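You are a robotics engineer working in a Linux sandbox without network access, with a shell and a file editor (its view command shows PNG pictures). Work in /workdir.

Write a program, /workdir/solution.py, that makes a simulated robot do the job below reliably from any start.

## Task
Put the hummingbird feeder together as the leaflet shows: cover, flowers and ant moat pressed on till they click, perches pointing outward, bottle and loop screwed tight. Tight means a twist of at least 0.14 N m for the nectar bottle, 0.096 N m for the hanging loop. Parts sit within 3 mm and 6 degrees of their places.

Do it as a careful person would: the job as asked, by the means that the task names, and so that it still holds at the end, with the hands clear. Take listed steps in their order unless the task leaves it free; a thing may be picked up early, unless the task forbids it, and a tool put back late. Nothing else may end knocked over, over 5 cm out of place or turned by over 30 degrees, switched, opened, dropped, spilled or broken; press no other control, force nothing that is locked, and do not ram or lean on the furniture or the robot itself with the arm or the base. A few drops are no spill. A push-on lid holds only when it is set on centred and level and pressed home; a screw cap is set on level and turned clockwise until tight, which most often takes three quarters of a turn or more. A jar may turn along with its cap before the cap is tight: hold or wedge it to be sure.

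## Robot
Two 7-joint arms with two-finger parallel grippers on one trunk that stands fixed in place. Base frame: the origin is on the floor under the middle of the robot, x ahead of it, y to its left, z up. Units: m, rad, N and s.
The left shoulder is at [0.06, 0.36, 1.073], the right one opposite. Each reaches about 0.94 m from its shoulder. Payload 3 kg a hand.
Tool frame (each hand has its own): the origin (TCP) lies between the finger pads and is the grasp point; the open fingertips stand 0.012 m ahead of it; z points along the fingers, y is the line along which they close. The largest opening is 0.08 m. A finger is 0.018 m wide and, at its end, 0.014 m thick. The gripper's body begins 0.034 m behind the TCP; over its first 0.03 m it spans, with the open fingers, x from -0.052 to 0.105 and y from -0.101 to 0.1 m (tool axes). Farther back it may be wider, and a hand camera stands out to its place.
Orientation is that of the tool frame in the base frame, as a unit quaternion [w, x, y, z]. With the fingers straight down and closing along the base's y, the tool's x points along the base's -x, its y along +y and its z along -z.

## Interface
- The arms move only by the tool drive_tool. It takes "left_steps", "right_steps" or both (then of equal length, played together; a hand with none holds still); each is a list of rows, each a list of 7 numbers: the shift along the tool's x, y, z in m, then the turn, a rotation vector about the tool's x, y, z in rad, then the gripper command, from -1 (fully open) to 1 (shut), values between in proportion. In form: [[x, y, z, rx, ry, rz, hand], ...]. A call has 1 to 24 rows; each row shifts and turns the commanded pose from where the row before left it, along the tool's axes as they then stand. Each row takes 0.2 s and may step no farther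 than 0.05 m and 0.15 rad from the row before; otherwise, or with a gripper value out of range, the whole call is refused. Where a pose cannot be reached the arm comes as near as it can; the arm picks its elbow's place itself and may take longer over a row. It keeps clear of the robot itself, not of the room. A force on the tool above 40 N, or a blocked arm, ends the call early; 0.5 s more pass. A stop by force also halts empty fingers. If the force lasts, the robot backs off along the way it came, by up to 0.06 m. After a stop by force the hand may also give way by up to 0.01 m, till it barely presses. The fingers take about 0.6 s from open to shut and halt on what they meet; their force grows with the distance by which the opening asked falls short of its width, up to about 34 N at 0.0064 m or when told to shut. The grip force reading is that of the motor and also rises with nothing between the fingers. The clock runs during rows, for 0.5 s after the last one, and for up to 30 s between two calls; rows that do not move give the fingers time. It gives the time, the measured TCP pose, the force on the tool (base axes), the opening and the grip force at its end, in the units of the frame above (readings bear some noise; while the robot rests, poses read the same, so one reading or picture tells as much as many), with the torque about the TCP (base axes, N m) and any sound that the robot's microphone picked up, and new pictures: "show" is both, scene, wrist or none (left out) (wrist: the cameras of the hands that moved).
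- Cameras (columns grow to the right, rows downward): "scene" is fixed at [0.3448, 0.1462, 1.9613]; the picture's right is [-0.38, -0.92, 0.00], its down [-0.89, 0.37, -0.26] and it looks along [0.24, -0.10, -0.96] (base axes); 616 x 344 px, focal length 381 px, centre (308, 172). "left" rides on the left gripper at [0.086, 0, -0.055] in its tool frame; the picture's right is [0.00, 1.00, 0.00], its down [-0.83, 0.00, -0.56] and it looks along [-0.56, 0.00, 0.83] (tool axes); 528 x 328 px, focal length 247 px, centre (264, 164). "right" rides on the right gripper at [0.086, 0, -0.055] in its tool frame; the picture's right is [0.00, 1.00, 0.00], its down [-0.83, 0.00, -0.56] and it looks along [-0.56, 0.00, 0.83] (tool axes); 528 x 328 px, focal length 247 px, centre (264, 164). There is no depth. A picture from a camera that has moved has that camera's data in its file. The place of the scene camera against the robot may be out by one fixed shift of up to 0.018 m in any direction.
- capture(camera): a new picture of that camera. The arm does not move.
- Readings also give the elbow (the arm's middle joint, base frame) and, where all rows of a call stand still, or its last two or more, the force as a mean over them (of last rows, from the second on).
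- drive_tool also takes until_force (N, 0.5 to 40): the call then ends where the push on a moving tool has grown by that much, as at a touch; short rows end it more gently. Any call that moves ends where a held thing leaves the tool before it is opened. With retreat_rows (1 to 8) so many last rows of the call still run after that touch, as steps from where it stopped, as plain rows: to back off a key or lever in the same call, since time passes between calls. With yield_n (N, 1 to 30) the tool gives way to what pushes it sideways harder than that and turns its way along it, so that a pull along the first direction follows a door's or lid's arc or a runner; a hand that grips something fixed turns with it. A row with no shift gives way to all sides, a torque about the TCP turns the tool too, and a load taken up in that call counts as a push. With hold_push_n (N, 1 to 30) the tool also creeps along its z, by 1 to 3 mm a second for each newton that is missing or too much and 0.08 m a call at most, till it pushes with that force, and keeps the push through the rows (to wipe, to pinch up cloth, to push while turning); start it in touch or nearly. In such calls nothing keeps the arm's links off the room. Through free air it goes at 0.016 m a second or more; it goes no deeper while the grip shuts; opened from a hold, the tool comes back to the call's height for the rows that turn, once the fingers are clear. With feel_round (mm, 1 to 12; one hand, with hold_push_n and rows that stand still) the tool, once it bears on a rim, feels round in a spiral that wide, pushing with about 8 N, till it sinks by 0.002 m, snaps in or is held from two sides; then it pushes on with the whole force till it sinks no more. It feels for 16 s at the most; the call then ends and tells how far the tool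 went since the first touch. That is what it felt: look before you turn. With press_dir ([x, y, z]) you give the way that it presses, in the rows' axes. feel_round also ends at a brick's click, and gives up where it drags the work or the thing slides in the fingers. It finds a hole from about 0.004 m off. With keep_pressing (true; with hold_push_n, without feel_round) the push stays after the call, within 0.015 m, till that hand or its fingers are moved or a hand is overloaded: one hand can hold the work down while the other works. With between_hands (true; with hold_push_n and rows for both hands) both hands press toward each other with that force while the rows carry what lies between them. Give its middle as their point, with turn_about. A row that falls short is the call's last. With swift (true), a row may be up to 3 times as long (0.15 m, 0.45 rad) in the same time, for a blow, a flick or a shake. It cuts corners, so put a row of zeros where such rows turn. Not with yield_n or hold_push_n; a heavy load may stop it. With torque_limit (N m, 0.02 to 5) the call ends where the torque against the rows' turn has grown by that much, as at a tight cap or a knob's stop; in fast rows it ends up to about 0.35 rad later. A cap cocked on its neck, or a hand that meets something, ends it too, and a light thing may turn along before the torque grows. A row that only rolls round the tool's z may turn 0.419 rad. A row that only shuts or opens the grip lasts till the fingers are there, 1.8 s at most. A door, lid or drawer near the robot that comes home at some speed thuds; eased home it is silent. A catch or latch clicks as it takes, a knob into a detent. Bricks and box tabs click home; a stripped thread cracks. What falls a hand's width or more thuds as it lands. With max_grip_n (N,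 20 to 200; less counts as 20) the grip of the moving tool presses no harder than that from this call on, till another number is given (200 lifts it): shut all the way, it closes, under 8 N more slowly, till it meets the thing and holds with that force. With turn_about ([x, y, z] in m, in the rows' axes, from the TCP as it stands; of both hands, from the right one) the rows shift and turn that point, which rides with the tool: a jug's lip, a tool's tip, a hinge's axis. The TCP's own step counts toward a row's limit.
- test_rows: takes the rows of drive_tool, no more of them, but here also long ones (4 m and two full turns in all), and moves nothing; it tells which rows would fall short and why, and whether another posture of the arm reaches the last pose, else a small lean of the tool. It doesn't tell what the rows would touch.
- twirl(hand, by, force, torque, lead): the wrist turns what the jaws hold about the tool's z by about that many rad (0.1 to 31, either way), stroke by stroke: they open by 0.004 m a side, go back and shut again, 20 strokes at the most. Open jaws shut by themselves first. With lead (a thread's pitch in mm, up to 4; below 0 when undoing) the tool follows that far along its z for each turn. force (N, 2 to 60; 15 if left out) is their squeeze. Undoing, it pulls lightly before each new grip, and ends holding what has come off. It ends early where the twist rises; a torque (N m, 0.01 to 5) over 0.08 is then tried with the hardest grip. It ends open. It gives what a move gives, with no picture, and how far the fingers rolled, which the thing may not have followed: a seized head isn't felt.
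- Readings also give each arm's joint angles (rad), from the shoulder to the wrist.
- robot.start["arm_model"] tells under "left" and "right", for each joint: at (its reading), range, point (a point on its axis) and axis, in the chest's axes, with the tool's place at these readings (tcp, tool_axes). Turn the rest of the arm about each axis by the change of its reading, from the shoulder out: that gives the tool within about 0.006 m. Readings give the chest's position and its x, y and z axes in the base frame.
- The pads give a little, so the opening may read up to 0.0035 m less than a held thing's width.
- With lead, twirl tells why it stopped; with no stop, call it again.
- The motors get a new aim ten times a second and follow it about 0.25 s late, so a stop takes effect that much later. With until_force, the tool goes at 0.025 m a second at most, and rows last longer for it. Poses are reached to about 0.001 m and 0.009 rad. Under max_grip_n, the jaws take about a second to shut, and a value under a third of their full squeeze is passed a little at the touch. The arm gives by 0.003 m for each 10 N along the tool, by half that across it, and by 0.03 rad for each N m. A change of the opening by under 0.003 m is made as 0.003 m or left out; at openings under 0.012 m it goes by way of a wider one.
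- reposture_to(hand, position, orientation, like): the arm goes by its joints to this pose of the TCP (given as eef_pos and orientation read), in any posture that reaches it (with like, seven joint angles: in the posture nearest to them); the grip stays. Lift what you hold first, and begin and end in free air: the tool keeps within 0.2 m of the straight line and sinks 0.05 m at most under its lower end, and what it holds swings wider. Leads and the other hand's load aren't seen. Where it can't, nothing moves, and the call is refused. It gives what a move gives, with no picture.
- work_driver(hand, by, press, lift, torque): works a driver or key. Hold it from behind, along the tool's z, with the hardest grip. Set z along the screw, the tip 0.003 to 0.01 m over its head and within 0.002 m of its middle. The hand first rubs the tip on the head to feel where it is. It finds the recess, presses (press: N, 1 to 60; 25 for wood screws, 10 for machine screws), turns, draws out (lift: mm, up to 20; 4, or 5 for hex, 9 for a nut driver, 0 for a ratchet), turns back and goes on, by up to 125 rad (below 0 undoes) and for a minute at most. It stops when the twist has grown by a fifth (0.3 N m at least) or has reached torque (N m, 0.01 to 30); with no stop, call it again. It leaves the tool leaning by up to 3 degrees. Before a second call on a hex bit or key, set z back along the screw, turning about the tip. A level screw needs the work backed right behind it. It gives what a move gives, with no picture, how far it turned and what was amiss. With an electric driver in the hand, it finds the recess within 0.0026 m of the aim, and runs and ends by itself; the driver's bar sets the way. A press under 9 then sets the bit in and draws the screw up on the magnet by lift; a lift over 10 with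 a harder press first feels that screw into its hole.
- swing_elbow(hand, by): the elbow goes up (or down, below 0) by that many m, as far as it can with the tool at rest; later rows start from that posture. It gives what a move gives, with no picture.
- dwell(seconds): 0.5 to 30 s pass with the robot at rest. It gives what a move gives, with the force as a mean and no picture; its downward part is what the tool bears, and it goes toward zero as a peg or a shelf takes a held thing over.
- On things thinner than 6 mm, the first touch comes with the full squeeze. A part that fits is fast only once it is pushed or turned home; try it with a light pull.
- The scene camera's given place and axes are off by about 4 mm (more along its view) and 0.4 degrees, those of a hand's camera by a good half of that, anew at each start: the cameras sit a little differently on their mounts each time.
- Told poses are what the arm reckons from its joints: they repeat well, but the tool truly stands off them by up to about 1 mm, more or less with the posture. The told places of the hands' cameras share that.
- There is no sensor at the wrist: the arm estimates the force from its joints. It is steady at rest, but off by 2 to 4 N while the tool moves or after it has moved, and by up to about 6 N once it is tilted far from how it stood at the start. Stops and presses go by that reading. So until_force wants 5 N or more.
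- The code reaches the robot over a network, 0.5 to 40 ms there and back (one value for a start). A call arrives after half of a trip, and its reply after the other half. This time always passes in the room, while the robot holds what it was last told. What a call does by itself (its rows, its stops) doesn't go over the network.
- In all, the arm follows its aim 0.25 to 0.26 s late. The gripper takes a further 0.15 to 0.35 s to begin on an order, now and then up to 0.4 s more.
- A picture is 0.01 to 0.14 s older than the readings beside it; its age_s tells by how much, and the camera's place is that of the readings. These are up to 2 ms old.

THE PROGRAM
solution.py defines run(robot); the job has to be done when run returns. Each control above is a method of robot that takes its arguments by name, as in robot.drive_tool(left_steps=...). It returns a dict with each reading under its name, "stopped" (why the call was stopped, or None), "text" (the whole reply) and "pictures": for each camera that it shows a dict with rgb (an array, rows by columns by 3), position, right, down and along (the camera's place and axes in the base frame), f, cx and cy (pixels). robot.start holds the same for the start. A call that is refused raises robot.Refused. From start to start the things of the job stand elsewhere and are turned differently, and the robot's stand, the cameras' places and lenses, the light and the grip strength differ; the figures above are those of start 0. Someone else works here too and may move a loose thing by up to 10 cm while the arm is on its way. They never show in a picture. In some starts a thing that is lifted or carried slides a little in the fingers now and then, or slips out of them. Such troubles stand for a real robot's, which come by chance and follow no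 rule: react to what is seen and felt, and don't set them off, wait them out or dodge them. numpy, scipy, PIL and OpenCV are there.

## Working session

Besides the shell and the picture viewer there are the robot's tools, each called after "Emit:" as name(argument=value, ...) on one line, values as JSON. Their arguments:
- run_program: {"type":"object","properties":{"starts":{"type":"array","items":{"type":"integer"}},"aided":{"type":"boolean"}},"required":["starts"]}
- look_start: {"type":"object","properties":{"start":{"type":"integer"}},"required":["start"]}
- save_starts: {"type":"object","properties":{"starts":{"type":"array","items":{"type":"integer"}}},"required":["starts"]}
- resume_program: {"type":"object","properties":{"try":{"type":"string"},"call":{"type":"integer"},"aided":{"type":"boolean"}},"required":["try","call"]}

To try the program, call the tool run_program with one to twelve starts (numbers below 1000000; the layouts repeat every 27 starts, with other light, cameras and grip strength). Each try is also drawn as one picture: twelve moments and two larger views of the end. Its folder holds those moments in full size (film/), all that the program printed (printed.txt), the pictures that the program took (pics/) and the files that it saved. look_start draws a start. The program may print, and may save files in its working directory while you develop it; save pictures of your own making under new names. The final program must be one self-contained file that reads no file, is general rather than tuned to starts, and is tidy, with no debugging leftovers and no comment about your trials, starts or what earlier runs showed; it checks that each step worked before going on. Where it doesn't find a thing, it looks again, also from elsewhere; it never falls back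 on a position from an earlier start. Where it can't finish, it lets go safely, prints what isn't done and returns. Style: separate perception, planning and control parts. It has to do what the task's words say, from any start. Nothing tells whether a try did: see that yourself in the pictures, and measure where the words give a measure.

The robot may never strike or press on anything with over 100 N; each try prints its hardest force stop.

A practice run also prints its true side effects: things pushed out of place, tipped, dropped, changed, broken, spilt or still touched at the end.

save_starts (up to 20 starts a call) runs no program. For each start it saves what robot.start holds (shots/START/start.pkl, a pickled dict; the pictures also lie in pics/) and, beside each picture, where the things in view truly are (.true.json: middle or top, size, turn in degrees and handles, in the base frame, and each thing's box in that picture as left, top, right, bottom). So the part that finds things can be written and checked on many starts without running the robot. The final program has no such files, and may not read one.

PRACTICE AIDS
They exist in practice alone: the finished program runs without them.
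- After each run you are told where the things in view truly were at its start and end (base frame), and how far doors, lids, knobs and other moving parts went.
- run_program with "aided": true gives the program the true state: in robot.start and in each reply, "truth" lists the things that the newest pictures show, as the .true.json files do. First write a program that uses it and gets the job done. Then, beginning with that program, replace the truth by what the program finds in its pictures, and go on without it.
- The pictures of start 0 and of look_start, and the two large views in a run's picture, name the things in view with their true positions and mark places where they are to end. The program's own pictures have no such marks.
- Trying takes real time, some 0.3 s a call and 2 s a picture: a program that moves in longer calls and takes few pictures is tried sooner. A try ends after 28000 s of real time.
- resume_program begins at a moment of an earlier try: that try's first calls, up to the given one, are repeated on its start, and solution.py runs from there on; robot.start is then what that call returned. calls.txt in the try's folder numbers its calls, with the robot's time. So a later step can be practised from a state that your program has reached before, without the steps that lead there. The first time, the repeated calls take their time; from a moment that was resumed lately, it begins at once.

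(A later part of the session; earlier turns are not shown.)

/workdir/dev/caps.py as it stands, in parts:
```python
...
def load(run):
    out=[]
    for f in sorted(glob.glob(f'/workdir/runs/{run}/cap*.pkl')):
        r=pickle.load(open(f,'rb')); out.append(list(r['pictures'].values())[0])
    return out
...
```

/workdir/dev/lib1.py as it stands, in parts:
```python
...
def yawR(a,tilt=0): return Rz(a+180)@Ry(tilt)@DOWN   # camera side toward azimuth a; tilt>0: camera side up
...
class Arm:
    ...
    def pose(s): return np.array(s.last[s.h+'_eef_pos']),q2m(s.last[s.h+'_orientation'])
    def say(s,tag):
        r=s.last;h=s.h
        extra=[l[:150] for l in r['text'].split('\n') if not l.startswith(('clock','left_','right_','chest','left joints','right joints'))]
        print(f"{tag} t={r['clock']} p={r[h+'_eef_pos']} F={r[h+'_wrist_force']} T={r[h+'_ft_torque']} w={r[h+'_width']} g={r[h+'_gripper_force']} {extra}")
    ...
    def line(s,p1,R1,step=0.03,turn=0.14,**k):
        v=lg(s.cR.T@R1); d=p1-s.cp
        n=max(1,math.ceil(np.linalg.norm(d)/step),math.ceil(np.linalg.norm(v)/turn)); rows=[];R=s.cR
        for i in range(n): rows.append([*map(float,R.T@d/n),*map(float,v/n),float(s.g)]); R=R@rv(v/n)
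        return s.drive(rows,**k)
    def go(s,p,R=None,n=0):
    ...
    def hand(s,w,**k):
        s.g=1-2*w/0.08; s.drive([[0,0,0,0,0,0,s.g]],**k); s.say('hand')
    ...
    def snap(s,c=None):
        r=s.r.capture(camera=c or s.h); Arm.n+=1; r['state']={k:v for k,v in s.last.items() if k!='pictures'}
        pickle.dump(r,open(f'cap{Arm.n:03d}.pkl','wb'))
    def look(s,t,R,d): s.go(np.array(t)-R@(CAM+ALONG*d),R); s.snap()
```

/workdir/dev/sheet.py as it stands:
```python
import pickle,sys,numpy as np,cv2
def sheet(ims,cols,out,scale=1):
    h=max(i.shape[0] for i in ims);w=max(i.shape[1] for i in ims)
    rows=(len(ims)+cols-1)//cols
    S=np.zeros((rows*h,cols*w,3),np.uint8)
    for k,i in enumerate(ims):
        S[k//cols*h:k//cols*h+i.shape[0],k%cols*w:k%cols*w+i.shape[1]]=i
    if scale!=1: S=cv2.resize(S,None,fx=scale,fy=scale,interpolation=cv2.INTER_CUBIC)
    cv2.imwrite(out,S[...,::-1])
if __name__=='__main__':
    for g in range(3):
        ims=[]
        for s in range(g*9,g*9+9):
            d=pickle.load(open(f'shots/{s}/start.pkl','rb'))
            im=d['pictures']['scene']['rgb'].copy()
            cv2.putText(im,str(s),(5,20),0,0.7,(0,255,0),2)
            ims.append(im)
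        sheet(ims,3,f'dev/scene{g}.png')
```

Emit:
run_program(starts=[0,3,4,8,11,13,19,22,25,17,20,12], aided=true)

```text
start 0: the program ran to its end; ended at 9 s after 4 calls; force stops 0; side effects: none; picture: runs/021_start0/film.png
truly, at the start (base frame, m): feeder base middle [0.675, -0.231, 0.898], turned -169.0 degrees; feeder perch middle [0.603, 0.113, 0.893], turned -64.0 degrees; feeder perch middle [0.714, 0.215, 0.893], turned -162.0 degrees; feeder perch middle [0.598, 0.333, 0.893], turned -11.0 degrees; feeder perch middle [0.608, 0.389, 0.893], turned 5.0 degrees; feeder cover middle [0.635, -0.03, 0.898], turned 94.0 degrees; feeder flower middle [0.821, -0.099, 0.892], turned 127.0 degrees; feeder flower middle [0.652, 0.221, 0.892], turned -151.0 degrees; feeder flower middle [0.71, 0.4, 0.892], turned 16.0 degrees; feeder flower middle [0.666, 0.309, 0.892], turned 73.0 degrees; nectar bottle middle [0.894, -0.263, 0.913], turned -78.0 degrees; ant moat middle [0.874, -0.394, 0.902], turned 114.0 degrees; hanging loop middle [0.717, -0.363, 0.893], turned -82.0 degrees; feeder leaflet middle [0.87, 0.21, 1.018], turned -90.0 degrees; gift tag drawer middle [0.708, -0.243, 0.754], slid to 0.0 (shut 0.0, open 0.28)
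truly, at the end (base frame, m): feeder base middle [0.675, -0.231, 0.898], turned -169.0 degrees; feeder perch middle [0.603, 0.113, 0.893], turned -64.0 degrees; feeder perch middle [0.714, 0.215, 0.893], turned -162.0 degrees; feeder perch middle [0.598, 0.333, 0.893], turned -11.0 degrees; feeder perch middle [0.608, 0.389, 0.893], turned 5.0 degrees; feeder cover middle [0.635, -0.03, 0.898], turned 94.0 degrees; feeder flower middle [0.821, -0.099, 0.892], turned 127.0 degrees; feeder flower middle [0.652, 0.221, 0.892], turned -151.0 degrees; feeder flower middle [0.71, 0.4, 0.892], turned 16.0 degrees; feeder flower middle [0.666, 0.309, 0.892], turned 73.0 degrees; nectar bottle middle [0.894, -0.263, 0.913], turned -78.0 degrees; ant moat middle [0.874, -0.394, 0.902], turned 114.0 degrees; hanging loop middle [0.717, -0.363, 0.893], turned -82.0 degrees; feeder leaflet middle [0.87, 0.21, 1.018], turned -90.0 degrees
truly, parts that move: gift tag drawer slides from 0 (shut) to 280 (open) mm: 0 at the start, 0 to 0 on the way, 0 at the end

start 3: the program ran to its end; ended at 9 s after 4 calls; force stops 0; side effects: none; picture: runs/021_start3/film.png
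truly, at the start (base frame, m): feeder base middle [0.882, -0.287, 0.898], turned 146.0 degrees; feeder perch middle [0.602, -0.306, 0.893], turned -78.0 degrees; feeder perch middle [0.71, 0.06, 0.893], turned 136.0 degrees; feeder perch middle [0.74, 0.185, 0.893], turned 179.0 degrees; feeder perch middle [0.642, 0.198, 0.893], turned 126.0 degrees; feeder cover middle [0.665, -0.143, 0.898], turned 87.0 degrees; feeder flower middle [0.685, -0.007, 0.892], turned -34.0 degrees; feeder flower middle [0.617, -0.016, 0.892], turned 168.0 degrees; feeder flower middle [0.657, 0.122, 0.892], turned 19.0 degrees; feeder flower middle [0.651, 0.263, 0.892], turned -79.0 degrees; nectar bottle middle [0.817, -0.488, 0.913], turned -95.0 degrees; ant moat middle [0.674, -0.356, 0.902], turned -149.0 degrees; hanging loop middle [0.691, -0.505, 0.893], turned 145.0 degrees
truly, at the end (base frame, m): feeder base middle [0.882, -0.287, 0.898], turned 146.0 degrees; feeder perch middle [0.602, -0.306, 0.893], turned -78.0 degrees; feeder perch middle [0.71, 0.06, 0.893], turned 136.0 degrees; feeder perch middle [0.74, 0.185, 0.893], turned 179.0 degrees; feeder perch middle [0.642, 0.198, 0.893], turned 126.0 degrees; feeder cover middle [0.665, -0.143, 0.898], turned 87.0 degrees; feeder flower middle [0.685, -0.007, 0.892], turned -34.0 degrees; feeder flower middle [0.617, -0.016, 0.892], turned 168.0 degrees; feeder flower middle [0.657, 0.122, 0.892], turned 19.0 degrees; feeder flower middle [0.651, 0.263, 0.892], turned -79.0 degrees; nectar bottle middle [0.817, -0.488, 0.913], turned -95.0 degrees; ant moat middle [0.674, -0.356, 0.902], turned -149.0 degrees; hanging loop middle [0.691, -0.505, 0.893], turned 145.0 degrees; feeder leaflet middle [0.87, 0.06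, 1.018], turned -90.0 degrees

start 4: the program ran to its end; ended at 10 s after 4 calls; force stops 0; side effects: none; picture: runs/021_start4/film.png
truly, at the start (base frame, m): feeder base middle [0.947, -0.182, 0.898], turned -153.0 degrees; feeder perch middle [0.762, 0.234, 0.893], turned -46.0 degrees; feeder perch middle [0.766, 0.423, 0.893], turned 102.0 degrees; feeder perch middle [0.748, 0.356, 0.893], turned -11.0 degrees; feeder perch middle [0.659, 0.435, 0.893], turned -70.0 degrees; feeder cover middle [0.715, 0.07, 0.898], turned -64.0 degrees; feeder flower middle [0.645, 0.195, 0.892], turned 130.0 degrees; feeder flower middle [0.702, 0.187, 0.892], turned -121.0 degrees; feeder flower middle [0.671, 0.275, 0.892], turned 170.0 degrees; feeder flower middle [0.657, 0.321, 0.892], turned 88.0 degrees; nectar bottle middle [0.837, -0.369, 0.913], turned 170.0 degrees; ant moat middle [0.707, -0.133, 0.902], turned -5.0 degrees; hanging loop middle [0.798, -0.116, 0.893], turned -90.0 degrees; feeder leaflet middle [0.92, 0.26, 1.018], turned -90.0 degrees
truly, at the end (base frame, m): feeder base middle [0.947, -0.182, 0.898], turned -153.0 degrees; feeder perch middle [0.762, 0.234, 0.893], turned -46.0 degrees; feeder perch middle [0.766, 0.423, 0.893], turned 102.0 degrees; feeder perch middle [0.748, 0.356, 0.893], turned -11.0 degrees; feeder perch middle [0.659, 0.435, 0.893], turned -70.0 degrees; feeder cover middle [0.715, 0.07, 0.898], turned -64.0 degrees; feeder flower middle [0.645, 0.195, 0.892], turned 130.0 degrees; feeder flower middle [0.702, 0.187, 0.892], turned -121.0 degrees; feeder flower middle [0.671, 0.275, 0.892], turned 170.0 degrees; feeder flower middle [0.657, 0.321, 0.892], turned 88.0 degrees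; nectar bottle middle [0.837, -0.369, 0.913], turned 170.0 degrees; ant moat middle [0.707, -0.133, 0.902], turned -5.0 degrees; hanging loop middle [0.798, -0.116, 0.893], turned -90.0 degrees; feeder leaflet middle [0.92, 0.26, 1.018], turned -90.0 degrees

start 8: the program ran to its end; ended at 8 s after 4 calls; force stops 0; side effects: none; picture: runs/021_start8/film.png
truly, at the start (base frame, m): feeder base middle [0.729, -0.16, 0.898], turned -96.0 degrees; feeder perch middle [0.599, 0.153, 0.893], turned -79.0 degrees; feeder perch middle [0.589, 0.241, 0.893], turned -167.0 degrees; feeder perch middle [0.601, 0.33, 0.893], turned 84.0 degrees; feeder perch middle [0.567, 0.404, 0.893], turned -111.0 degrees; feeder cover middle [0.578, 0.02, 0.898], turned 81.0 degrees; feeder flower middle [0.543, 0.129, 0.892], turned 5.0 degrees; feeder flower middle [0.508, 0.18, 0.892], turned 60.0 degrees; feeder flower middle [0.496, 0.328, 0.892], turned -79.0 degrees; feeder flower middle [0.632, 0.395, 0.892], turned 84.0 degrees; nectar bottle middle [0.838, -0.412, 0.913], turned -124.0 degrees; ant moat middle [0.491, -0.105, 0.902], turned 154.0 degrees; hanging loop middle [0.538, -0.404, 0.893], turned 88.0 degrees; feeder leaflet middle [0.77, 0.21, 1.018], turned -90.0 degrees; gift tag drawer middle [0.608, -0.243, 0.754], slid to 0.0 (shut 0.0, open 0.28); ribbon drawer middle [0.608, 0.203, 0.754], slid to 0.0 (shut 0.0, open 0.28)
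truly, at the end (base frame, m): feeder base middle [0.729, -0.16, 0.898], turned -96.0 degrees; feeder perch middle [0.599, 0.153, 0.893], turned -79.0 degrees; feeder perch middle [0.589, 0.241, 0.893], turned -167.0 degrees; feeder perch middle [0.601, 0.33, 0.893], turned 84.0 degrees; feeder perch middle [0.567, 0.404, 0.893], turned -111.0 degrees; feeder cover middle [0.578, 0.02, 0.898], turned 81.0 degrees; feeder flower middle [0.543, 0.129, 0.892], turned 5.0 degrees; feeder flower middle [0.508, 0.18, 0.892], turned 60.0 degrees; feeder flower middle [0.496, 0.328, 0.892], turned -79.0 degrees; feeder flower middle [0.632, 0.395, 0.892], turned 84.0 degrees; nectar bottle middle [0.838, -0.412, 0.913], turned -124.0 degrees; ant moat middle [0.491, -0.105, 0.902], turned 154.0 degrees; hanging loop middle [0.538, -0.404, 0.893], turned 88.0 degrees; feeder leaflet middle [0.77, 0.21, 1.018], turned -90.0 degrees
truly, parts that move: gift tag drawer slides from 0 (shut) to 280 (open) mm: 0 at the start, 0 to 0 on the way, 0 at the end; ribbon drawer slides from 0 (shut) to 280 (open) mm: 0 at the start, 0 to 0 on the way, 0 at the end

start 11: the program ran to its end; ended at 8 s after 4 calls; force stops 0; side effects: none; picture: runs/021_start11/film.png
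truly, at the start (base frame, m): feeder base middle [0.743, -0.271, 0.898], turned -160.0 degrees; feeder perch middle [0.739, 0.113, 0.893], turned 177.0 degrees; feeder perch middle [0.74, 0.175, 0.893], turned -176.0 degrees; feeder perch middle [0.678, 0.154, 0.893], turned -167.0 degrees; feeder perch middle [0.713, 0.246, 0.893], turned -78.0 degrees; feeder cover middle [0.722, -0.04, 0.898], turned -72.0 degrees; feeder flower middle [0.794, 0.122, 0.892], turned 17.0 degrees; feeder flower middle [0.779, 0.303, 0.892], turned -81.0 degrees; feeder flower middle [0.643, 0.264, 0.892], turned 55.0 degrees; feeder flower middle [0.685, 0.336, 0.892], turned -22.0 degrees; nectar bottle middle [0.963, -0.176, 0.913], turned -109.0 degrees; ant moat middle [0.844, -0.433, 0.902], turned 81.0 degrees; hanging loop middle [0.908, -0.329, 0.893], turned 13.0 degrees; feeder leaflet middle [0.92, 0.16, 1.018], turned -90.0 degrees; ribbon drawer middle [0.758, 0.153, 0.754], slid to 0.0 (shut 0.0, open 0.28)
truly, at the end (base frame, m): feeder base middle [0.743, -0.271, 0.898], turned -160.0 degrees; feeder perch middle [0.739, 0.113, 0.893], turned 177.0 degrees; feeder perch middle [0.74, 0.175, 0.893], turned -176.0 degrees; feeder perch middle [0.678, 0.154, 0.893], turned -167.0 degrees; feeder perch middle [0.713, 0.246, 0.893], turned -78.0 degrees; feeder cover middle [0.722, -0.04, 0.898], turned -72.0 degrees; feeder flower middle [0.794, 0.122, 0.892], turned 17.0 degrees; feeder flower middle [0.779, 0.303, 0.892], turned -81.0 degrees; feeder flower middle [0.643, 0.264, 0.892], turned 55.0 degrees; feeder flower middle [0.685, 0.336, 0.892], turned -22.0 degrees; nectar bottle middle [0.963, -0.176, 0.913], turned -109.0 degrees; ant moat middle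 [0.844, -0.433, 0.902], turned 81.0 degrees; hanging loop middle [0.908, -0.329, 0.893], turned 13.0 degrees; feeder leaflet middle [0.92, 0.16, 1.018], turned -90.0 degrees
truly, parts that move: ribbon drawer slides from 0 (shut) to 280 (open) mm: 0 at the start, 0 to 0 on the way, 0 at the end

start 13: the program ran to its end; ended at 9 s after 4 calls; force stops 0; side effects: none; picture: runs/021_start13/film.png
truly, at the start (base frame, m): feeder base middle [0.844, -0.333, 0.898], turned 171.0 degrees; feeder perch middle [0.636, 0.142, 0.893], turned -105.0 degrees; feeder perch middle [0.694, 0.108, 0.893], turned -176.0 degrees; feeder perch middle [0.661, 0.256, 0.893], turned 23.0 degrees; feeder perch middle [0.701, 0.172, 0.893], turned -3.0 degrees; feeder cover middle [0.636, -0.208, 0.898], turned -148.0 degrees; feeder flower middle [0.671, 0.024, 0.892], turned -88.0 degrees; feeder flower middle [0.827, -0.21, 0.892], turned -83.0 degrees; feeder flower middle [0.649, -0.035, 0.892], turned 5.0 degrees; feeder flower middle [0.599, 0.084, 0.892], turned 44.0 degrees; nectar bottle middle [0.933, -0.5, 0.913], turned -142.0 degrees; ant moat middle [0.674, -0.366, 0.902], turned 88.0 degrees; hanging loop middle [0.789, -0.507, 0.893], turned -110.0 degrees; feeder leaflet middle [0.87, 0.06, 1.018], turned -90.0 degrees; ribbon drawer middle [0.708, 0.053, 0.754], slid to 0.0 (shut 0.0, open 0.28)
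truly, at the end (base frame, m): feeder base middle [0.844, -0.333, 0.898], turned 171.0 degrees; feeder perch middle [0.636, 0.142, 0.893], turned -105.0 degrees; feeder perch middle [0.694, 0.108, 0.893], turned -176.0 degrees; feeder perch middle [0.661, 0.256, 0.893], turned 23.0 degrees; feeder perch middle [0.701, 0.172, 0.893], turned -3.0 degrees; feeder cover middle [0.636, -0.208, 0.898], turned -148.0 degrees; feeder flower middle [0.671, 0.024, 0.892], turned -88.0 degrees; feeder flower middle [0.827, -0.21, 0.892], turned -83.0 degrees; feeder flower middle [0.649, -0.035, 0.892], turned 5.0 degrees; feeder flower middle [0.599, 0.084, 0.892], turned 44.0 degrees; nectar bottle middle [0.933, -0.5, 0.913], turned -142.0 degrees; ant moat middle [0.674, -0.366, 0.902], turned 88.0 degrees; hanging loop middle [0.789, -0.507, 0.893], turned -110.0 degrees; feeder leaflet middle [0.87, 0.06, 1.018], turned -90.0 degrees
truly, parts that move: ribbon drawer slides from 0 (shut) to 280 (open) mm: 0 at the start, 0 to 0 on the way, 0 at the end

start 19: the program ran to its end; ended at 9 s after 4 calls; force stops 0; side effects: none; picture: runs/021_start19/film.png
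truly, at the start (base frame, m): feeder base middle [0.556, -0.359, 0.898], turned -28.0 degrees; feeder perch middle [0.617, -0.047, 0.893], turned 168.0 degrees; feeder perch middle [0.58, 0.056, 0.893], turned 155.0 degrees; feeder perch middle [0.556, 0.161, 0.893], turned 36.0 degrees; feeder perch middle [0.623, 0.19, 0.893], turned -86.0 degrees; feeder cover middle [0.58, -0.154, 0.898], turned 85.0 degrees; feeder flower middle [0.507, -0.022, 0.892], turned -65.0 degrees; feeder flower middle [0.517, 0.088, 0.892], turned -177.0 degrees; feeder flower middle [0.57, 0.268, 0.892], turned -130.0 degrees; feeder flower middle [0.618, 0.11, 0.892], turned -174.0 degrees; nectar bottle middle [0.807, -0.389, 0.913], turned -46.0 degrees; ant moat middle [0.775, -0.565, 0.902], turned 35.0 degrees; hanging loop middle [0.757, -0.283, 0.893], turned 100.0 degrees; feeder leaflet middle [0.77, 0.06, 1.018], turned -90.0 degrees; gift tag drawer middle [0.608, -0.393, 0.754], slid to 0.0 (shut 0.0, open 0.28)
truly, at the end (base frame, m): feeder base middle [0.556, -0.359, 0.898], turned -28.0 degrees; feeder perch middle [0.617, -0.047, 0.893], turned 168.0 degrees; feeder perch middle [0.58, 0.056, 0.893], turned 155.0 degrees; feeder perch middle [0.556, 0.161, 0.893], turned 36.0 degrees; feeder perch middle [0.623, 0.19, 0.893], turned -86.0 degrees; feeder cover middle [0.58, -0.154, 0.898], turned 85.0 degrees; feeder flower middle [0.507, -0.022, 0.892], turned -65.0 degrees; feeder flower middle [0.517, 0.088, 0.892], turned -177.0 degrees; feeder flower middle [0.57, 0.268, 0.892], turned -130.0 degrees; feeder flower middle [0.618, 0.11, 0.892], turned -174.0 degrees; nectar bottle middle [0.807, -0.389, 0.913], turned -46.0 degrees; ant moat middle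 [0.775, -0.565, 0.902], turned 35.0 degrees; hanging loop middle [0.757, -0.283, 0.893], turned 100.0 degrees; feeder leaflet middle [0.77, 0.06, 1.018], turned -90.0 degrees
truly, parts that move: gift tag drawer slides from 0 (shut) to 280 (open) mm: 0 at the start, 0 to 0 on the way, 0 at the end; ribbon drawer slides from 0 (shut) to 280 (open) mm: 0 at the start, 0 to 0 on the way, 0 at the end

start 22: the program ran to its end; ended at 9 s after 4 calls; force stops 0; side effects: none; picture: runs/021_start22/film.png
truly, at the start (base frame, m): feeder base middle [0.593, -0.169, 0.898], turned 113.0 degrees; feeder perch middle [0.777, -0.063, 0.893], turned 5.0 degrees; feeder perch middle [0.662, 0.196, 0.893], turned -73.0 degrees; feeder perch middle [0.626, 0.347, 0.893], turned 173.0 degrees; feeder perch middle [0.543, 0.381, 0.893], turned 2.0 degrees; feeder cover middle [0.621, 0.073, 0.898], turned -69.0 degrees; feeder flower middle [0.589, 0.234, 0.892], turned -80.0 degrees; feeder flower middle [0.634, 0.456, 0.892], turned -89.0 degrees; feeder flower middle [0.546, 0.465, 0.892], turned 152.0 degrees; feeder flower middle [0.64, 0.278, 0.892], turned -127.0 degrees; nectar bottle middle [0.835, -0.197, 0.913], turned -141.0 degrees; ant moat middle [0.707, -0.352, 0.902], turned -106.0 degrees; hanging loop middle [0.615, -0.34, 0.893], turned -168.0 degrees; feeder leaflet middle [0.819, 0.24, 1.018], turned -91.0 degrees; gift tag drawer middle [0.658, -0.193, 0.754], slid to 0.0 (shut 0.0, open 0.28); ribbon drawer middle [0.658, 0.253, 0.754], slid to 0.0 (shut 0.0, open 0.28)
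truly, at the end (base frame, m): feeder base middle [0.593, -0.169, 0.898], turned 113.0 degrees; feeder perch middle [0.777, -0.063, 0.893], turned 5.0 degrees; feeder perch middle [0.662, 0.196, 0.893], turned -73.0 degrees; feeder perch middle [0.626, 0.347, 0.893], turned 173.0 degrees; feeder perch middle [0.543, 0.381, 0.893], turned 2.0 degrees; feeder cover middle [0.621, 0.073, 0.898], turned -69.0 degrees; feeder flower middle [0.589, 0.234, 0.892], turned -80.0 degrees; feeder flower middle [0.634, 0.456, 0.892], turned -89.0 degrees; feeder flower middle [0.546, 0.465, 0.892], turned 152.0 degrees; feeder flower middle [0.64, 0.278, 0.892], turned -127.0 degrees; nectar bottle middle [0.835, -0.197, 0.913], turned -141.0 degrees; ant moat middle [0.707, -0.352, 0.902], turned -106.0 degrees; hanging loop middle [0.615, -0.34, 0.893], turned -168.0 degrees; feeder leaflet middle [0.819, 0.24, 1.018], turned -91.0 degrees
truly, parts that move: gift tag drawer slides from 0 (shut) to 280 (open) mm: 0 at the start, 0 to 0 on the way, 0 at the end; ribbon drawer slides from 0 (shut) to 280 (open) mm: 0 at the start, 0 to 0 on the way, 0 at the end

start 25: the program ran to its end; ended at 9 s after 4 calls; force stops 0; side effects: none; picture: runs/021_start25/film.png
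truly, at the start (base frame, m): feeder base middle [0.835, -0.103, 0.898], turned -87.0 degrees; feeder perch middle [0.74, 0.238, 0.893], turned -177.0 degrees; feeder perch middle [0.658, 0.224, 0.893], turned 75.0 degrees; feeder perch middle [0.629, 0.31, 0.893], turned 101.0 degrees; feeder perch middle [0.712, 0.403, 0.893], turned -97.0 degrees; feeder cover middle [0.636, 0.061, 0.898], turned -36.0 degrees; feeder flower middle [0.61, -0.104, 0.892], turned -75.0 degrees; feeder flower middle [0.596, 0.212, 0.892], turned -158.0 degrees; feeder flower middle [0.645, 0.369, 0.892], turned -167.0 degrees; feeder flower middle [0.642, 0.433, 0.892], turned -26.0 degrees; nectar bottle middle [0.817, -0.282, 0.913], turned -24.0 degrees; ant moat middle [0.655, -0.175, 0.902], turned 105.0 degrees; hanging loop middle [0.654, -0.304, 0.893], turned 144.0 degrees; feeder leaflet middle [0.87, 0.26, 1.018], turned -90.0 degrees; gift tag drawer middle [0.708, -0.193, 0.754], slid to 0.0 (shut 0.0, open 0.28)
truly, at the end (base frame, m): feeder base middle [0.835, -0.103, 0.898], turned -87.0 degrees; feeder perch middle [0.74, 0.238, 0.893], turned -177.0 degrees; feeder perch middle [0.658, 0.224, 0.893], turned 75.0 degrees; feeder perch middle [0.629, 0.31, 0.893], turned 101.0 degrees; feeder perch middle [0.712, 0.403, 0.893], turned -97.0 degrees; feeder cover middle [0.636, 0.061, 0.898], turned -36.0 degrees; feeder flower middle [0.61, -0.104, 0.892], turned -75.0 degrees; feeder flower middle [0.596, 0.212, 0.892], turned -158.0 degrees; feeder flower middle [0.645, 0.369, 0.892], turned -167.0 degrees; feeder flower middle [0.642, 0.433, 0.892], turned -26.0 degrees; nectar bottle middle [0.817, -0.282, 0.913], turned -24.0 degrees; ant moat middle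 [0.655, -0.175, 0.902], turned 105.0 degrees; hanging loop middle [0.654, -0.304, 0.893], turned 144.0 degrees; feeder leaflet middle [0.87, 0.26, 1.018], turned -90.0 degrees
truly, parts that move: gift tag drawer slides from 0 (shut) to 280 (open) mm: 0 at the start, 0 to 0 on the way, 0 at the end

start 17: the program ran to its end; ended at 9 s after 4 calls; force stops 0; side effects: none; picture: runs/021_start17/film.png
truly, at the start (base frame, m): feeder base middle [0.735, -0.367, 0.898], turned -106.0 degrees; feeder perch middle [0.665, -0.206, 0.893], turned -94.0 degrees; feeder perch middle [0.712, 0.138, 0.893], turned -57.0 degrees; feeder perch middle [0.655, 0.259, 0.893], turned -6.0 degrees; feeder perch middle [0.65, 0.318, 0.893], turned -4.0 degrees; feeder cover middle [0.717, -0.072, 0.898], turned -65.0 degrees; feeder flower middle [0.649, 0.08, 0.892], turned -101.0 degrees; feeder flower middle [0.692, 0.202, 0.892], turned -62.0 degrees; feeder flower middle [0.759, 0.247, 0.892], turned 49.0 degrees; feeder flower middle [0.785, 0.052, 0.892], turned -43.0 degrees; nectar bottle middle [0.784, -0.552, 0.913], turned -100.0 degrees; ant moat middle [0.658, -0.53, 0.902], turned 111.0 degrees; hanging loop middle [0.939, -0.185, 0.893], turned 16.0 degrees
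truly, at the end (base frame, m): feeder base middle [0.735, -0.367, 0.898], turned -106.0 degrees; feeder perch middle [0.665, -0.206, 0.893], turned -94.0 degrees; feeder perch middle [0.712, 0.138, 0.893], turned -57.0 degrees; feeder perch middle [0.655, 0.259, 0.893], turned -6.0 degrees; feeder perch middle [0.65, 0.318, 0.893], turned -4.0 degrees; feeder cover middle [0.717, -0.072, 0.898], turned -65.0 degrees; feeder flower middle [0.649, 0.08, 0.892], turned -101.0 degrees; feeder flower middle [0.692, 0.202, 0.892], turned -62.0 degrees; feeder flower middle [0.759, 0.247, 0.892], turned 49.0 degrees; feeder flower middle [0.785, 0.052, 0.892], turned -43.0 degrees; nectar bottle middle [0.784, -0.552, 0.913], turned -100.0 degrees; ant moat middle [0.658, -0.53, 0.902], turned 111.0 degrees; hanging loop middle [0.939, -0.185, 0.893], turned 16.0 degrees; feeder leaflet middle [0.922, 0.093, 1.018], turned -90.0 degrees

start 20: the program ran to its end; ended at 8 s after 4 calls; force stops 0; side effects: none; picture: runs/021_start20/film.png
truly, at the start (base frame, m): feeder base middle [0.843, -0.371, 0.898], turned 95.0 degrees; feeder perch middle [0.613, -0.017, 0.893], turned -137.0 degrees; feeder perch middle [0.708, -0.274, 0.893], turned -148.0 degrees; feeder perch middle [0.711, 0.124, 0.893], turned 163.0 degrees; feeder perch middle [0.602, 0.184, 0.893], turned -163.0 degrees; feeder cover middle [0.629, -0.153, 0.898], turned -163.0 degrees; feeder flower middle [0.687, 0.187, 0.892], turned 80.0 degrees; feeder flower middle [0.68, -0.026, 0.892], turned -101.0 degrees; feeder flower middle [0.601, 0.111, 0.892], turned 17.0 degrees; feeder flower middle [0.739, 0.212, 0.892], turned -162.0 degrees; nectar bottle middle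 [0.672, -0.47, 0.913], turned 28.0 degrees; ant moat middle [0.81, -0.536, 0.902], turned -8.0 degrees; hanging loop middle [0.704, -0.379, 0.893], turned 99.0 degrees; feeder leaflet middle [0.87, 0.06, 1.018], turned -90.0 degrees; ribbon drawer middle [0.708, 0.053, 0.754], slid to 0.0 (shut 0.0, open 0.28); gift tag drawer middle [0.708, -0.393, 0.754], slid to 0.0 (shut 0.0, open 0.28)
truly, at the end (base frame, m): feeder base middle [0.843, -0.371, 0.898], turned 95.0 degrees; feeder perch middle [0.613, -0.017, 0.893], turned -137.0 degrees; feeder perch middle [0.708, -0.274, 0.893], turned -148.0 degrees; feeder perch middle [0.711, 0.124, 0.893], turned 163.0 degrees; feeder perch middle [0.602, 0.184, 0.893], turned -163.0 degrees; feeder cover middle [0.629, -0.153, 0.898], turned -163.0 degrees; feeder flower middle [0.687, 0.187, 0.892], turned 80.0 degrees; feeder flower middle [0.68, -0.026, 0.892], turned -101.0 degrees; feeder flower middle [0.601, 0.111, 0.892], turned 17.0 degrees; feeder flower middle [0.739, 0.212, 0.892], turned -162.0 degrees; nectar bottle middle [0.672, -0.47, 0.913], turned 28.0 degrees; ant moat middle [0.81, -0.536, 0.902], turned -8.0 degrees; hanging loop middle [0.704, -0.379, 0.893], turned 99.0 degrees; feeder leaflet middle [0.87, 0.06, 1.018], turned -90.0 degrees
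truly, parts that move: ribbon drawer slides from 0 (shut) to 280 (open) mm: 0 at the start, 0 to 0 on the way, 0 at the end; gift tag drawer slides from 0 (shut) to 280 (open) mm: 0 at the start, 0 to 0 on the way, 0 at the end

start 12: the program ran to its end; ended at 8 s after 4 calls; force stops 0; side effects: none; picture: runs/021_start12/film.png
truly, at the start (base frame, m): feeder base middle [0.655, -0.288, 0.898], turned 91.0 degrees; feeder perch middle [0.637, 0.087, 0.893], turned -99.0 degrees; feeder perch middle [0.81, -0.238, 0.893], turned 159.0 degrees; feeder perch middle [0.617, 0.186, 0.893], turned -93.0 degrees; feeder perch middle [0.617, 0.31, 0.893], turned -30.0 degrees; feeder cover middle [0.548, -0.024, 0.898], turned 87.0 degrees; feeder flower middle [0.554, 0.101, 0.892], turned -107.0 degrees; feeder flower middle [0.542, 0.159, 0.892], turned -60.0 degrees; feeder flower middle [0.603, 0.245, 0.892], turned -170.0 degrees; feeder flower middle [0.547, 0.24, 0.892], turned 121.0 degrees; nectar bottle middle [0.774, -0.459, 0.913], turned 144.0 degrees; ant moat middle [0.625, -0.461, 0.902], turned -24.0 degrees; hanging loop middle [0.522, -0.231, 0.893], turned -32.0 degrees; feeder leaflet middle [0.77, 0.16, 1.018], turned -90.0 degrees; ribbon drawer middle [0.608, 0.153, 0.754], slid to 0.0 (shut 0.0, open 0.28); gift tag drawer middle [0.608, -0.293, 0.754], slid to 0.0 (shut 0.0, open 0.28)
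truly, at the end (base frame, m): feeder base middle [0.655, -0.288, 0.898], turned 91.0 degrees; feeder perch middle [0.637, 0.087, 0.893], turned -99.0 degrees; feeder perch middle [0.81, -0.238, 0.893], turned 159.0 degrees; feeder perch middle [0.617, 0.186, 0.893], turned -93.0 degrees; feeder perch middle [0.617, 0.31, 0.893], turned -30.0 degrees; feeder cover middle [0.548, -0.024, 0.898], turned 87.0 degrees; feeder flower middle [0.554, 0.101, 0.892], turned -107.0 degrees; feeder flower middle [0.542, 0.159, 0.892], turned -60.0 degrees; feeder flower middle [0.603, 0.245, 0.892], turned -170.0 degrees; feeder flower middle [0.547, 0.24, 0.892], turned 121.0 degrees; nectar bottle middle [0.774, -0.459, 0.913], turned 144.0 degrees; ant moat middle [0.625, -0.461, 0.902], turned -24.0 degrees; hanging loop middle [0.522, -0.231, 0.893], turned -32.0 degrees; feeder leaflet middle [0.77, 0.16, 1.018], turned -90.0 degrees
truly, parts that move: ribbon drawer slides from 0 (shut) to 280 (open) mm: 0 at the start, 0 to 0 on the way, 0 at the end; gift tag drawer slides from 0 (shut) to 280 (open) mm: 0 at the start, 0 to 0 on the way, 0 at the end
```

```bash
cd /workdir; cat > dev/sv.py <<'E'
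import pickle,glob,numpy as np,cv2,sys
sys.path.insert(0,'/workdir/dev')
from sheet import sheet
STARTS=[0,3,4,8,11,13,19,22,25,17,20,12]
def survey(s):
    out=pickle.load(open(f'/workdir/runs/021_start{s}/survey.pkl','rb')); P=[];T={}
    for r in out:
        for h in ('left','right'):
            p=dict(r['pictures'][h]); p['hand']=h; p['reply']=r; P.append(p)
        for t in r['truth']: T[(t['name'],tuple(t['centre']))]=t
    return P,list(T.values())
E
python -c "
import sys; sys.path.insert(0,'dev')
from sv import *
P,T=survey(13); print(P[0].keys()); ims=[P[i]['rgb'][::-1,::-1] for i in (6,4,5,7,0,2,3,1)]
sheet(ims,4,'dev/a.png',0.9)
ims=[]
for s in STARTS: P,T=survey(s); ims.append(P[2]['rgb'][::-1,::-1])
sheet(ims,4,'dev/b.png',0.8)"
```

```text
dict_keys(['position', 'right', 'down', 'along', 'f', 'cx', 'cy', 'age_s', 'rgb', 'hand', 'reply'])
```

View /workdir/dev/a.png

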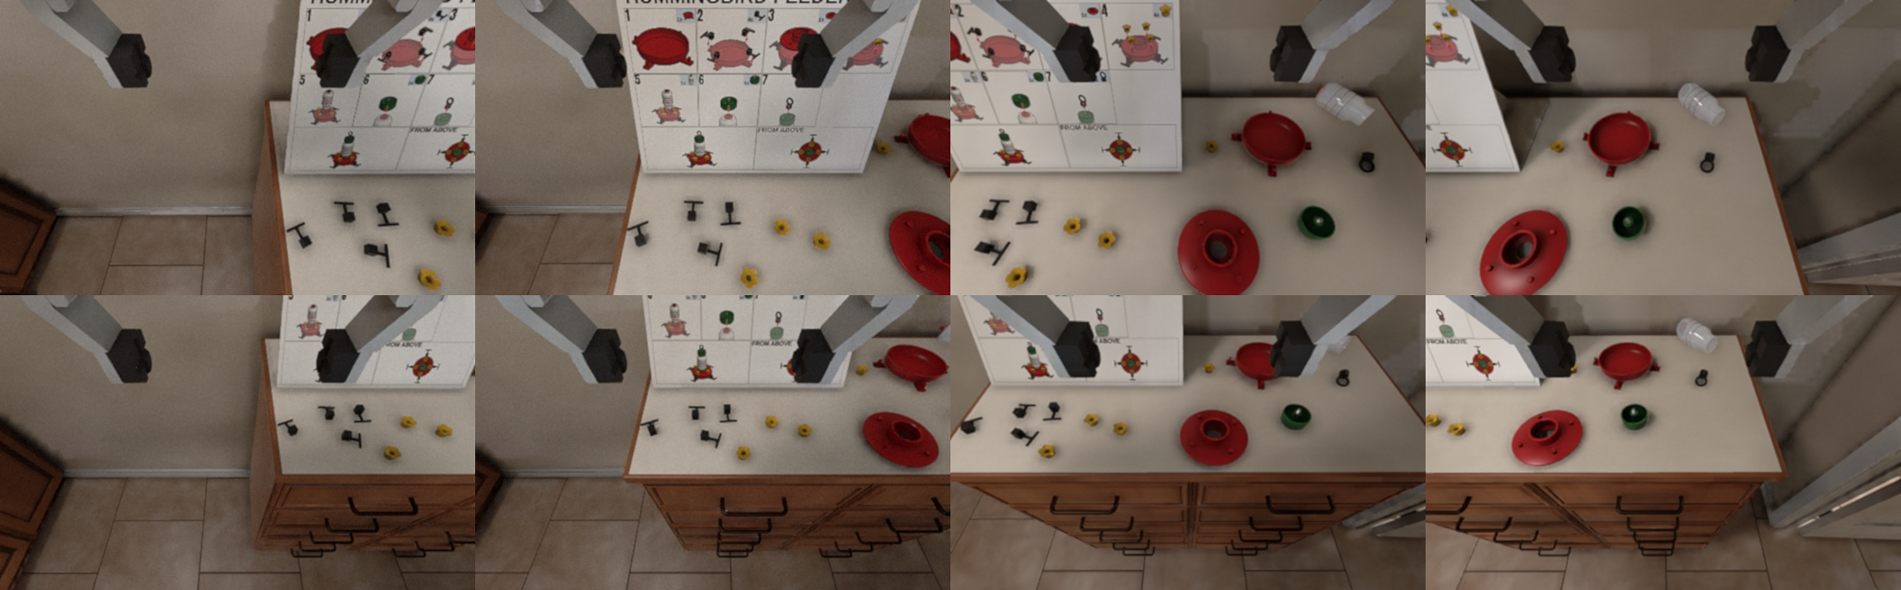

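View /workdir/dev/b.png

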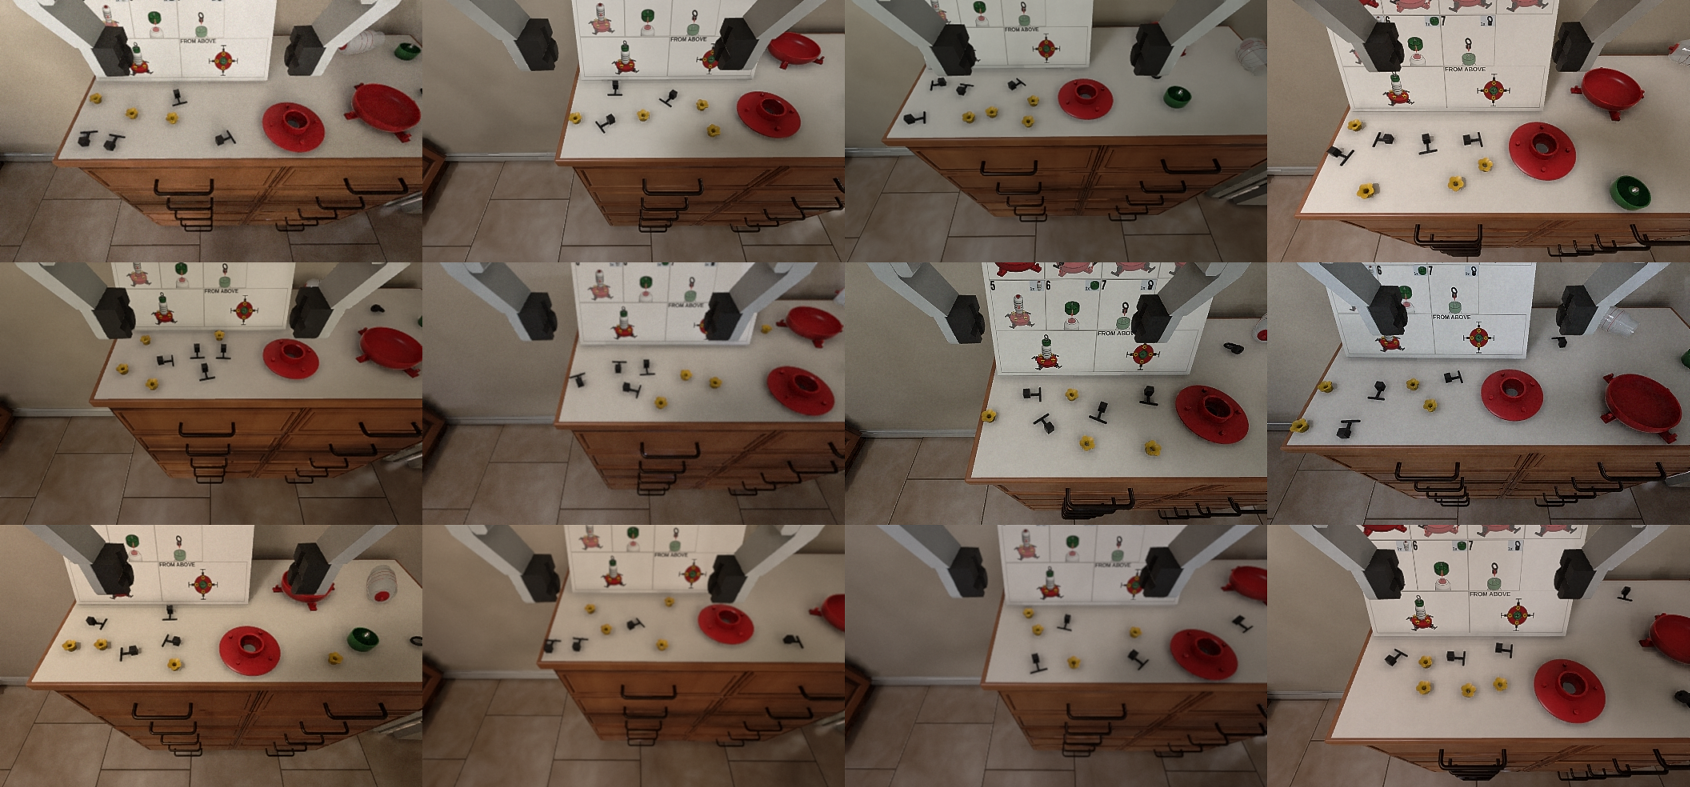

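```bash
cd /workdir; cat > dev/o1.py <<'E'
import sys; sys.path.insert(0,'/workdir/dev')
from sv import *
def ortho(p,z,xs,ys):
    X,Y=np.meshgrid(xs,ys,indexing='ij'); c=(np.dstack([X,Y,np.full_like(X,z)])-p['position'])@np.c_[p['right'],p['down'],p['along']]
    u=(c[...,0]/c[...,2]*p['f']+p['cx']-.5).astype(np.float32); v=(c[...,1]/c[...,2]*p['f']+p['cy']-.5).astype(np.float32)
    ok=(c[...,2]>0)&(u>0)&(u<527)&(v>0)&(v<327)
    ok&=~((v>232)&(abs(u-264)>80+(v-240)*0.0)&(abs(u-264)<150+(v-240)*1.4))
    return cv2.remap(p['rgb'],u,v,cv2.INTER_LINEAR).astype(np.float32),ok
ims=[]
for s in (13,8,17,22):
    P,T=survey(s); L=[t for t in T if 'leaflet' in t['name']][0]['centre']
    xs=np.arange(L[0]+0.2,L[0]-0.4,-0.0015); ys=np.arange(L[1]+0.3,L[1]-0.8,-0.0015)
    S=[]
    for p in P:
        im,ok=ortho(p,0.885,xs,ys); im[~ok]=np.nan; S.append(im)
    M=np.nan_to_num(np.nanmedian(S,0)).astype(np.uint8)
    g=M.astype(int); br=(g[...,0]-g[...,2])/(g.sum(2)+1.)
    j=np.argmin(abs(ys-(L[1]-0.3))); i=np.argmin(abs(xs-(L[0]-0.25)))
    print(s,L,'x brown',np.round(xs[br[:,j]>0.17]-L[0],3)[:14],'y brown',np.round(ys[br[i]>0.17]-L[1],3)[[0,1,2,3,-4,-3,-2,-1]])
    for x in np.arange(-0.4,0.21,0.1): M[np.argmin(abs(xs-L[0]-x)),::4]=(0,255,255)
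    for y in np.arange(-0.8,0.31,0.1): M[::4,np.argmin(abs(ys-L[1]-y))]=(0,255,255)
    ims.append(M)
sheet(ims,2,'dev/a.png')
P,T=survey(13); p=P[0]; print([t for t in T if 'leaflet' in t['name']][0])
for (u,v) in ((100,203),(200,200)):
    u,v=527-u,327-v; d=p['right']*(u-264)/p['f']+p['down']*(v-164)/p['f']+p['along']; print('floor',p['position']-d*p['position'][2]/d[2])
E
python dev/o1.py 2>/dev/null
```

```text
13 [0.87, 0.06, 1.018] x brown [-0.18  -0.181 -0.183 -0.184 -0.186 -0.187 -0.189 -0.19  -0.192 -0.193
 -0.195 -0.196 -0.198 -0.199] y brown [ 0.238  0.237  0.235  0.234 -0.686 -0.687 -0.689 -0.69 ]
8 [0.77, 0.21, 1.018] x brown [-0.017 -0.019 -0.02  -0.022 -0.023 -0.025 -0.026 -0.028 -0.029 -0.031
 -0.032 -0.034 -0.035 -0.037] y brown [ 0.23   0.228  0.227  0.225 -0.795 -0.796 -0.798 -0.799]
17 [0.922, 0.093, 1.018] x brown [ 0.129  0.128  0.126 -0.252 -0.253 -0.255 -0.307 -0.309 -0.31  -0.312
 -0.313 -0.315 -0.316 -0.318] y brown [ 0.292  0.285  0.268  0.267 -0.732 -0.734 -0.735 -0.737]
22 [0.819, 0.24, 1.018] x brown [ 0.113  0.111 -0.307 -0.309 -0.31  -0.312 -0.313 -0.315 -0.316 -0.318
 -0.319 -0.321 -0.322 -0.324] y brown [ 0.246  0.245  0.243  0.242 -0.666 -0.667 -0.669 -0.67 ]
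{'name': 'feeder leaflet', 'centre': [0.87, 0.06, 1.018], 'size': [0.42, 0.193, 0.265], 'yaw': -90.0, 'tilt': 0, 'foot_top_z': [0.885, 1.15]}
floor [0.96092215 1.23757988 0.        ]
floor [0.97956405 0.70096646 0.        ]
```

View /workdir/dev/a.png

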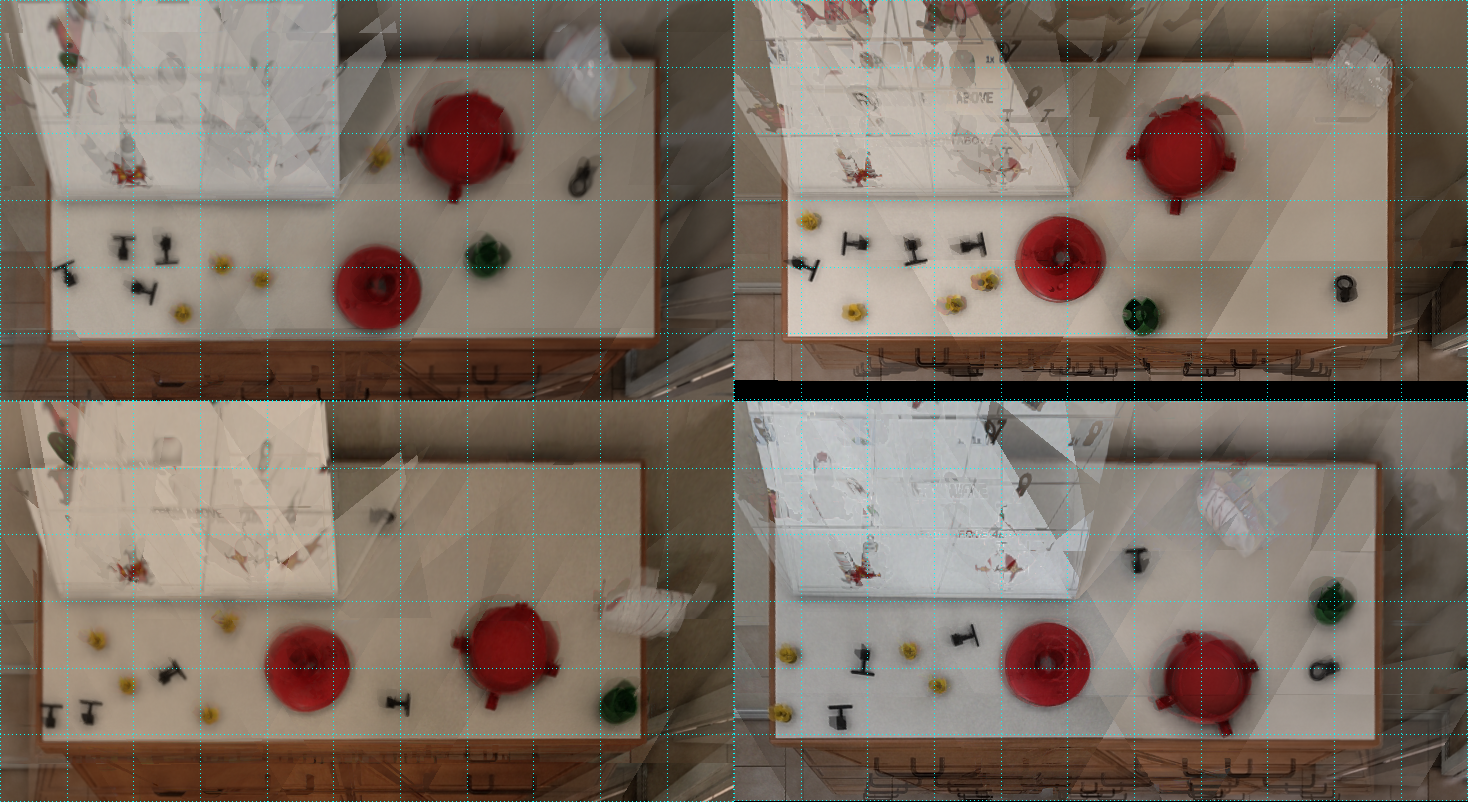

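```bash
cd /workdir; cat dev/lib1.py > solution.py; cat >> solution.py <<'E'

def run(robot):
    r=Arm(robot,'right'); l=Arm(robot,'left')
    l.go([0.5,0.15,1.15],yawR(180),2); r.last=l.last
    r.go([0.5,-0.25,1.15],yawR(90,0)); r.look([0.47,0.15,1.2],yawR(90,124),0.36); print(l.pose())
    l.last=r.last; l.go([0.5,0.15,1.15],yawR(90),2); r.snap(); l.hand(0.03); r.snap(); l.go([0.5,0.35,1.15],yawR(180))
    r.last=l.last; r.go([0.55,-0.3,1.15],yawR(90,0)); r.go([0.6,-0.36,1.1],yawR(180,0)); r.hand(0); r.go([0.75,-0.3,1.1],yawR(180,-70)); r.go([0.84,-0.3,1.02],yawR(180,-70))
    r.line(r.cp+[0.1,0,0],r.cR,0.005,until_force=7); r.say('wall'); p,R=r.pose(); print('tip',p+R@[-0.009,0,0.012])
    r.go([0.7,-0.3,1.1],yawR(180,-30)); r.go([0.7,-0.4,1.2],yawR(200,0)); r.look([0.75,-0.75,0.95],yawR(110,-20),0.45)
E
```

```text
(no output)
```

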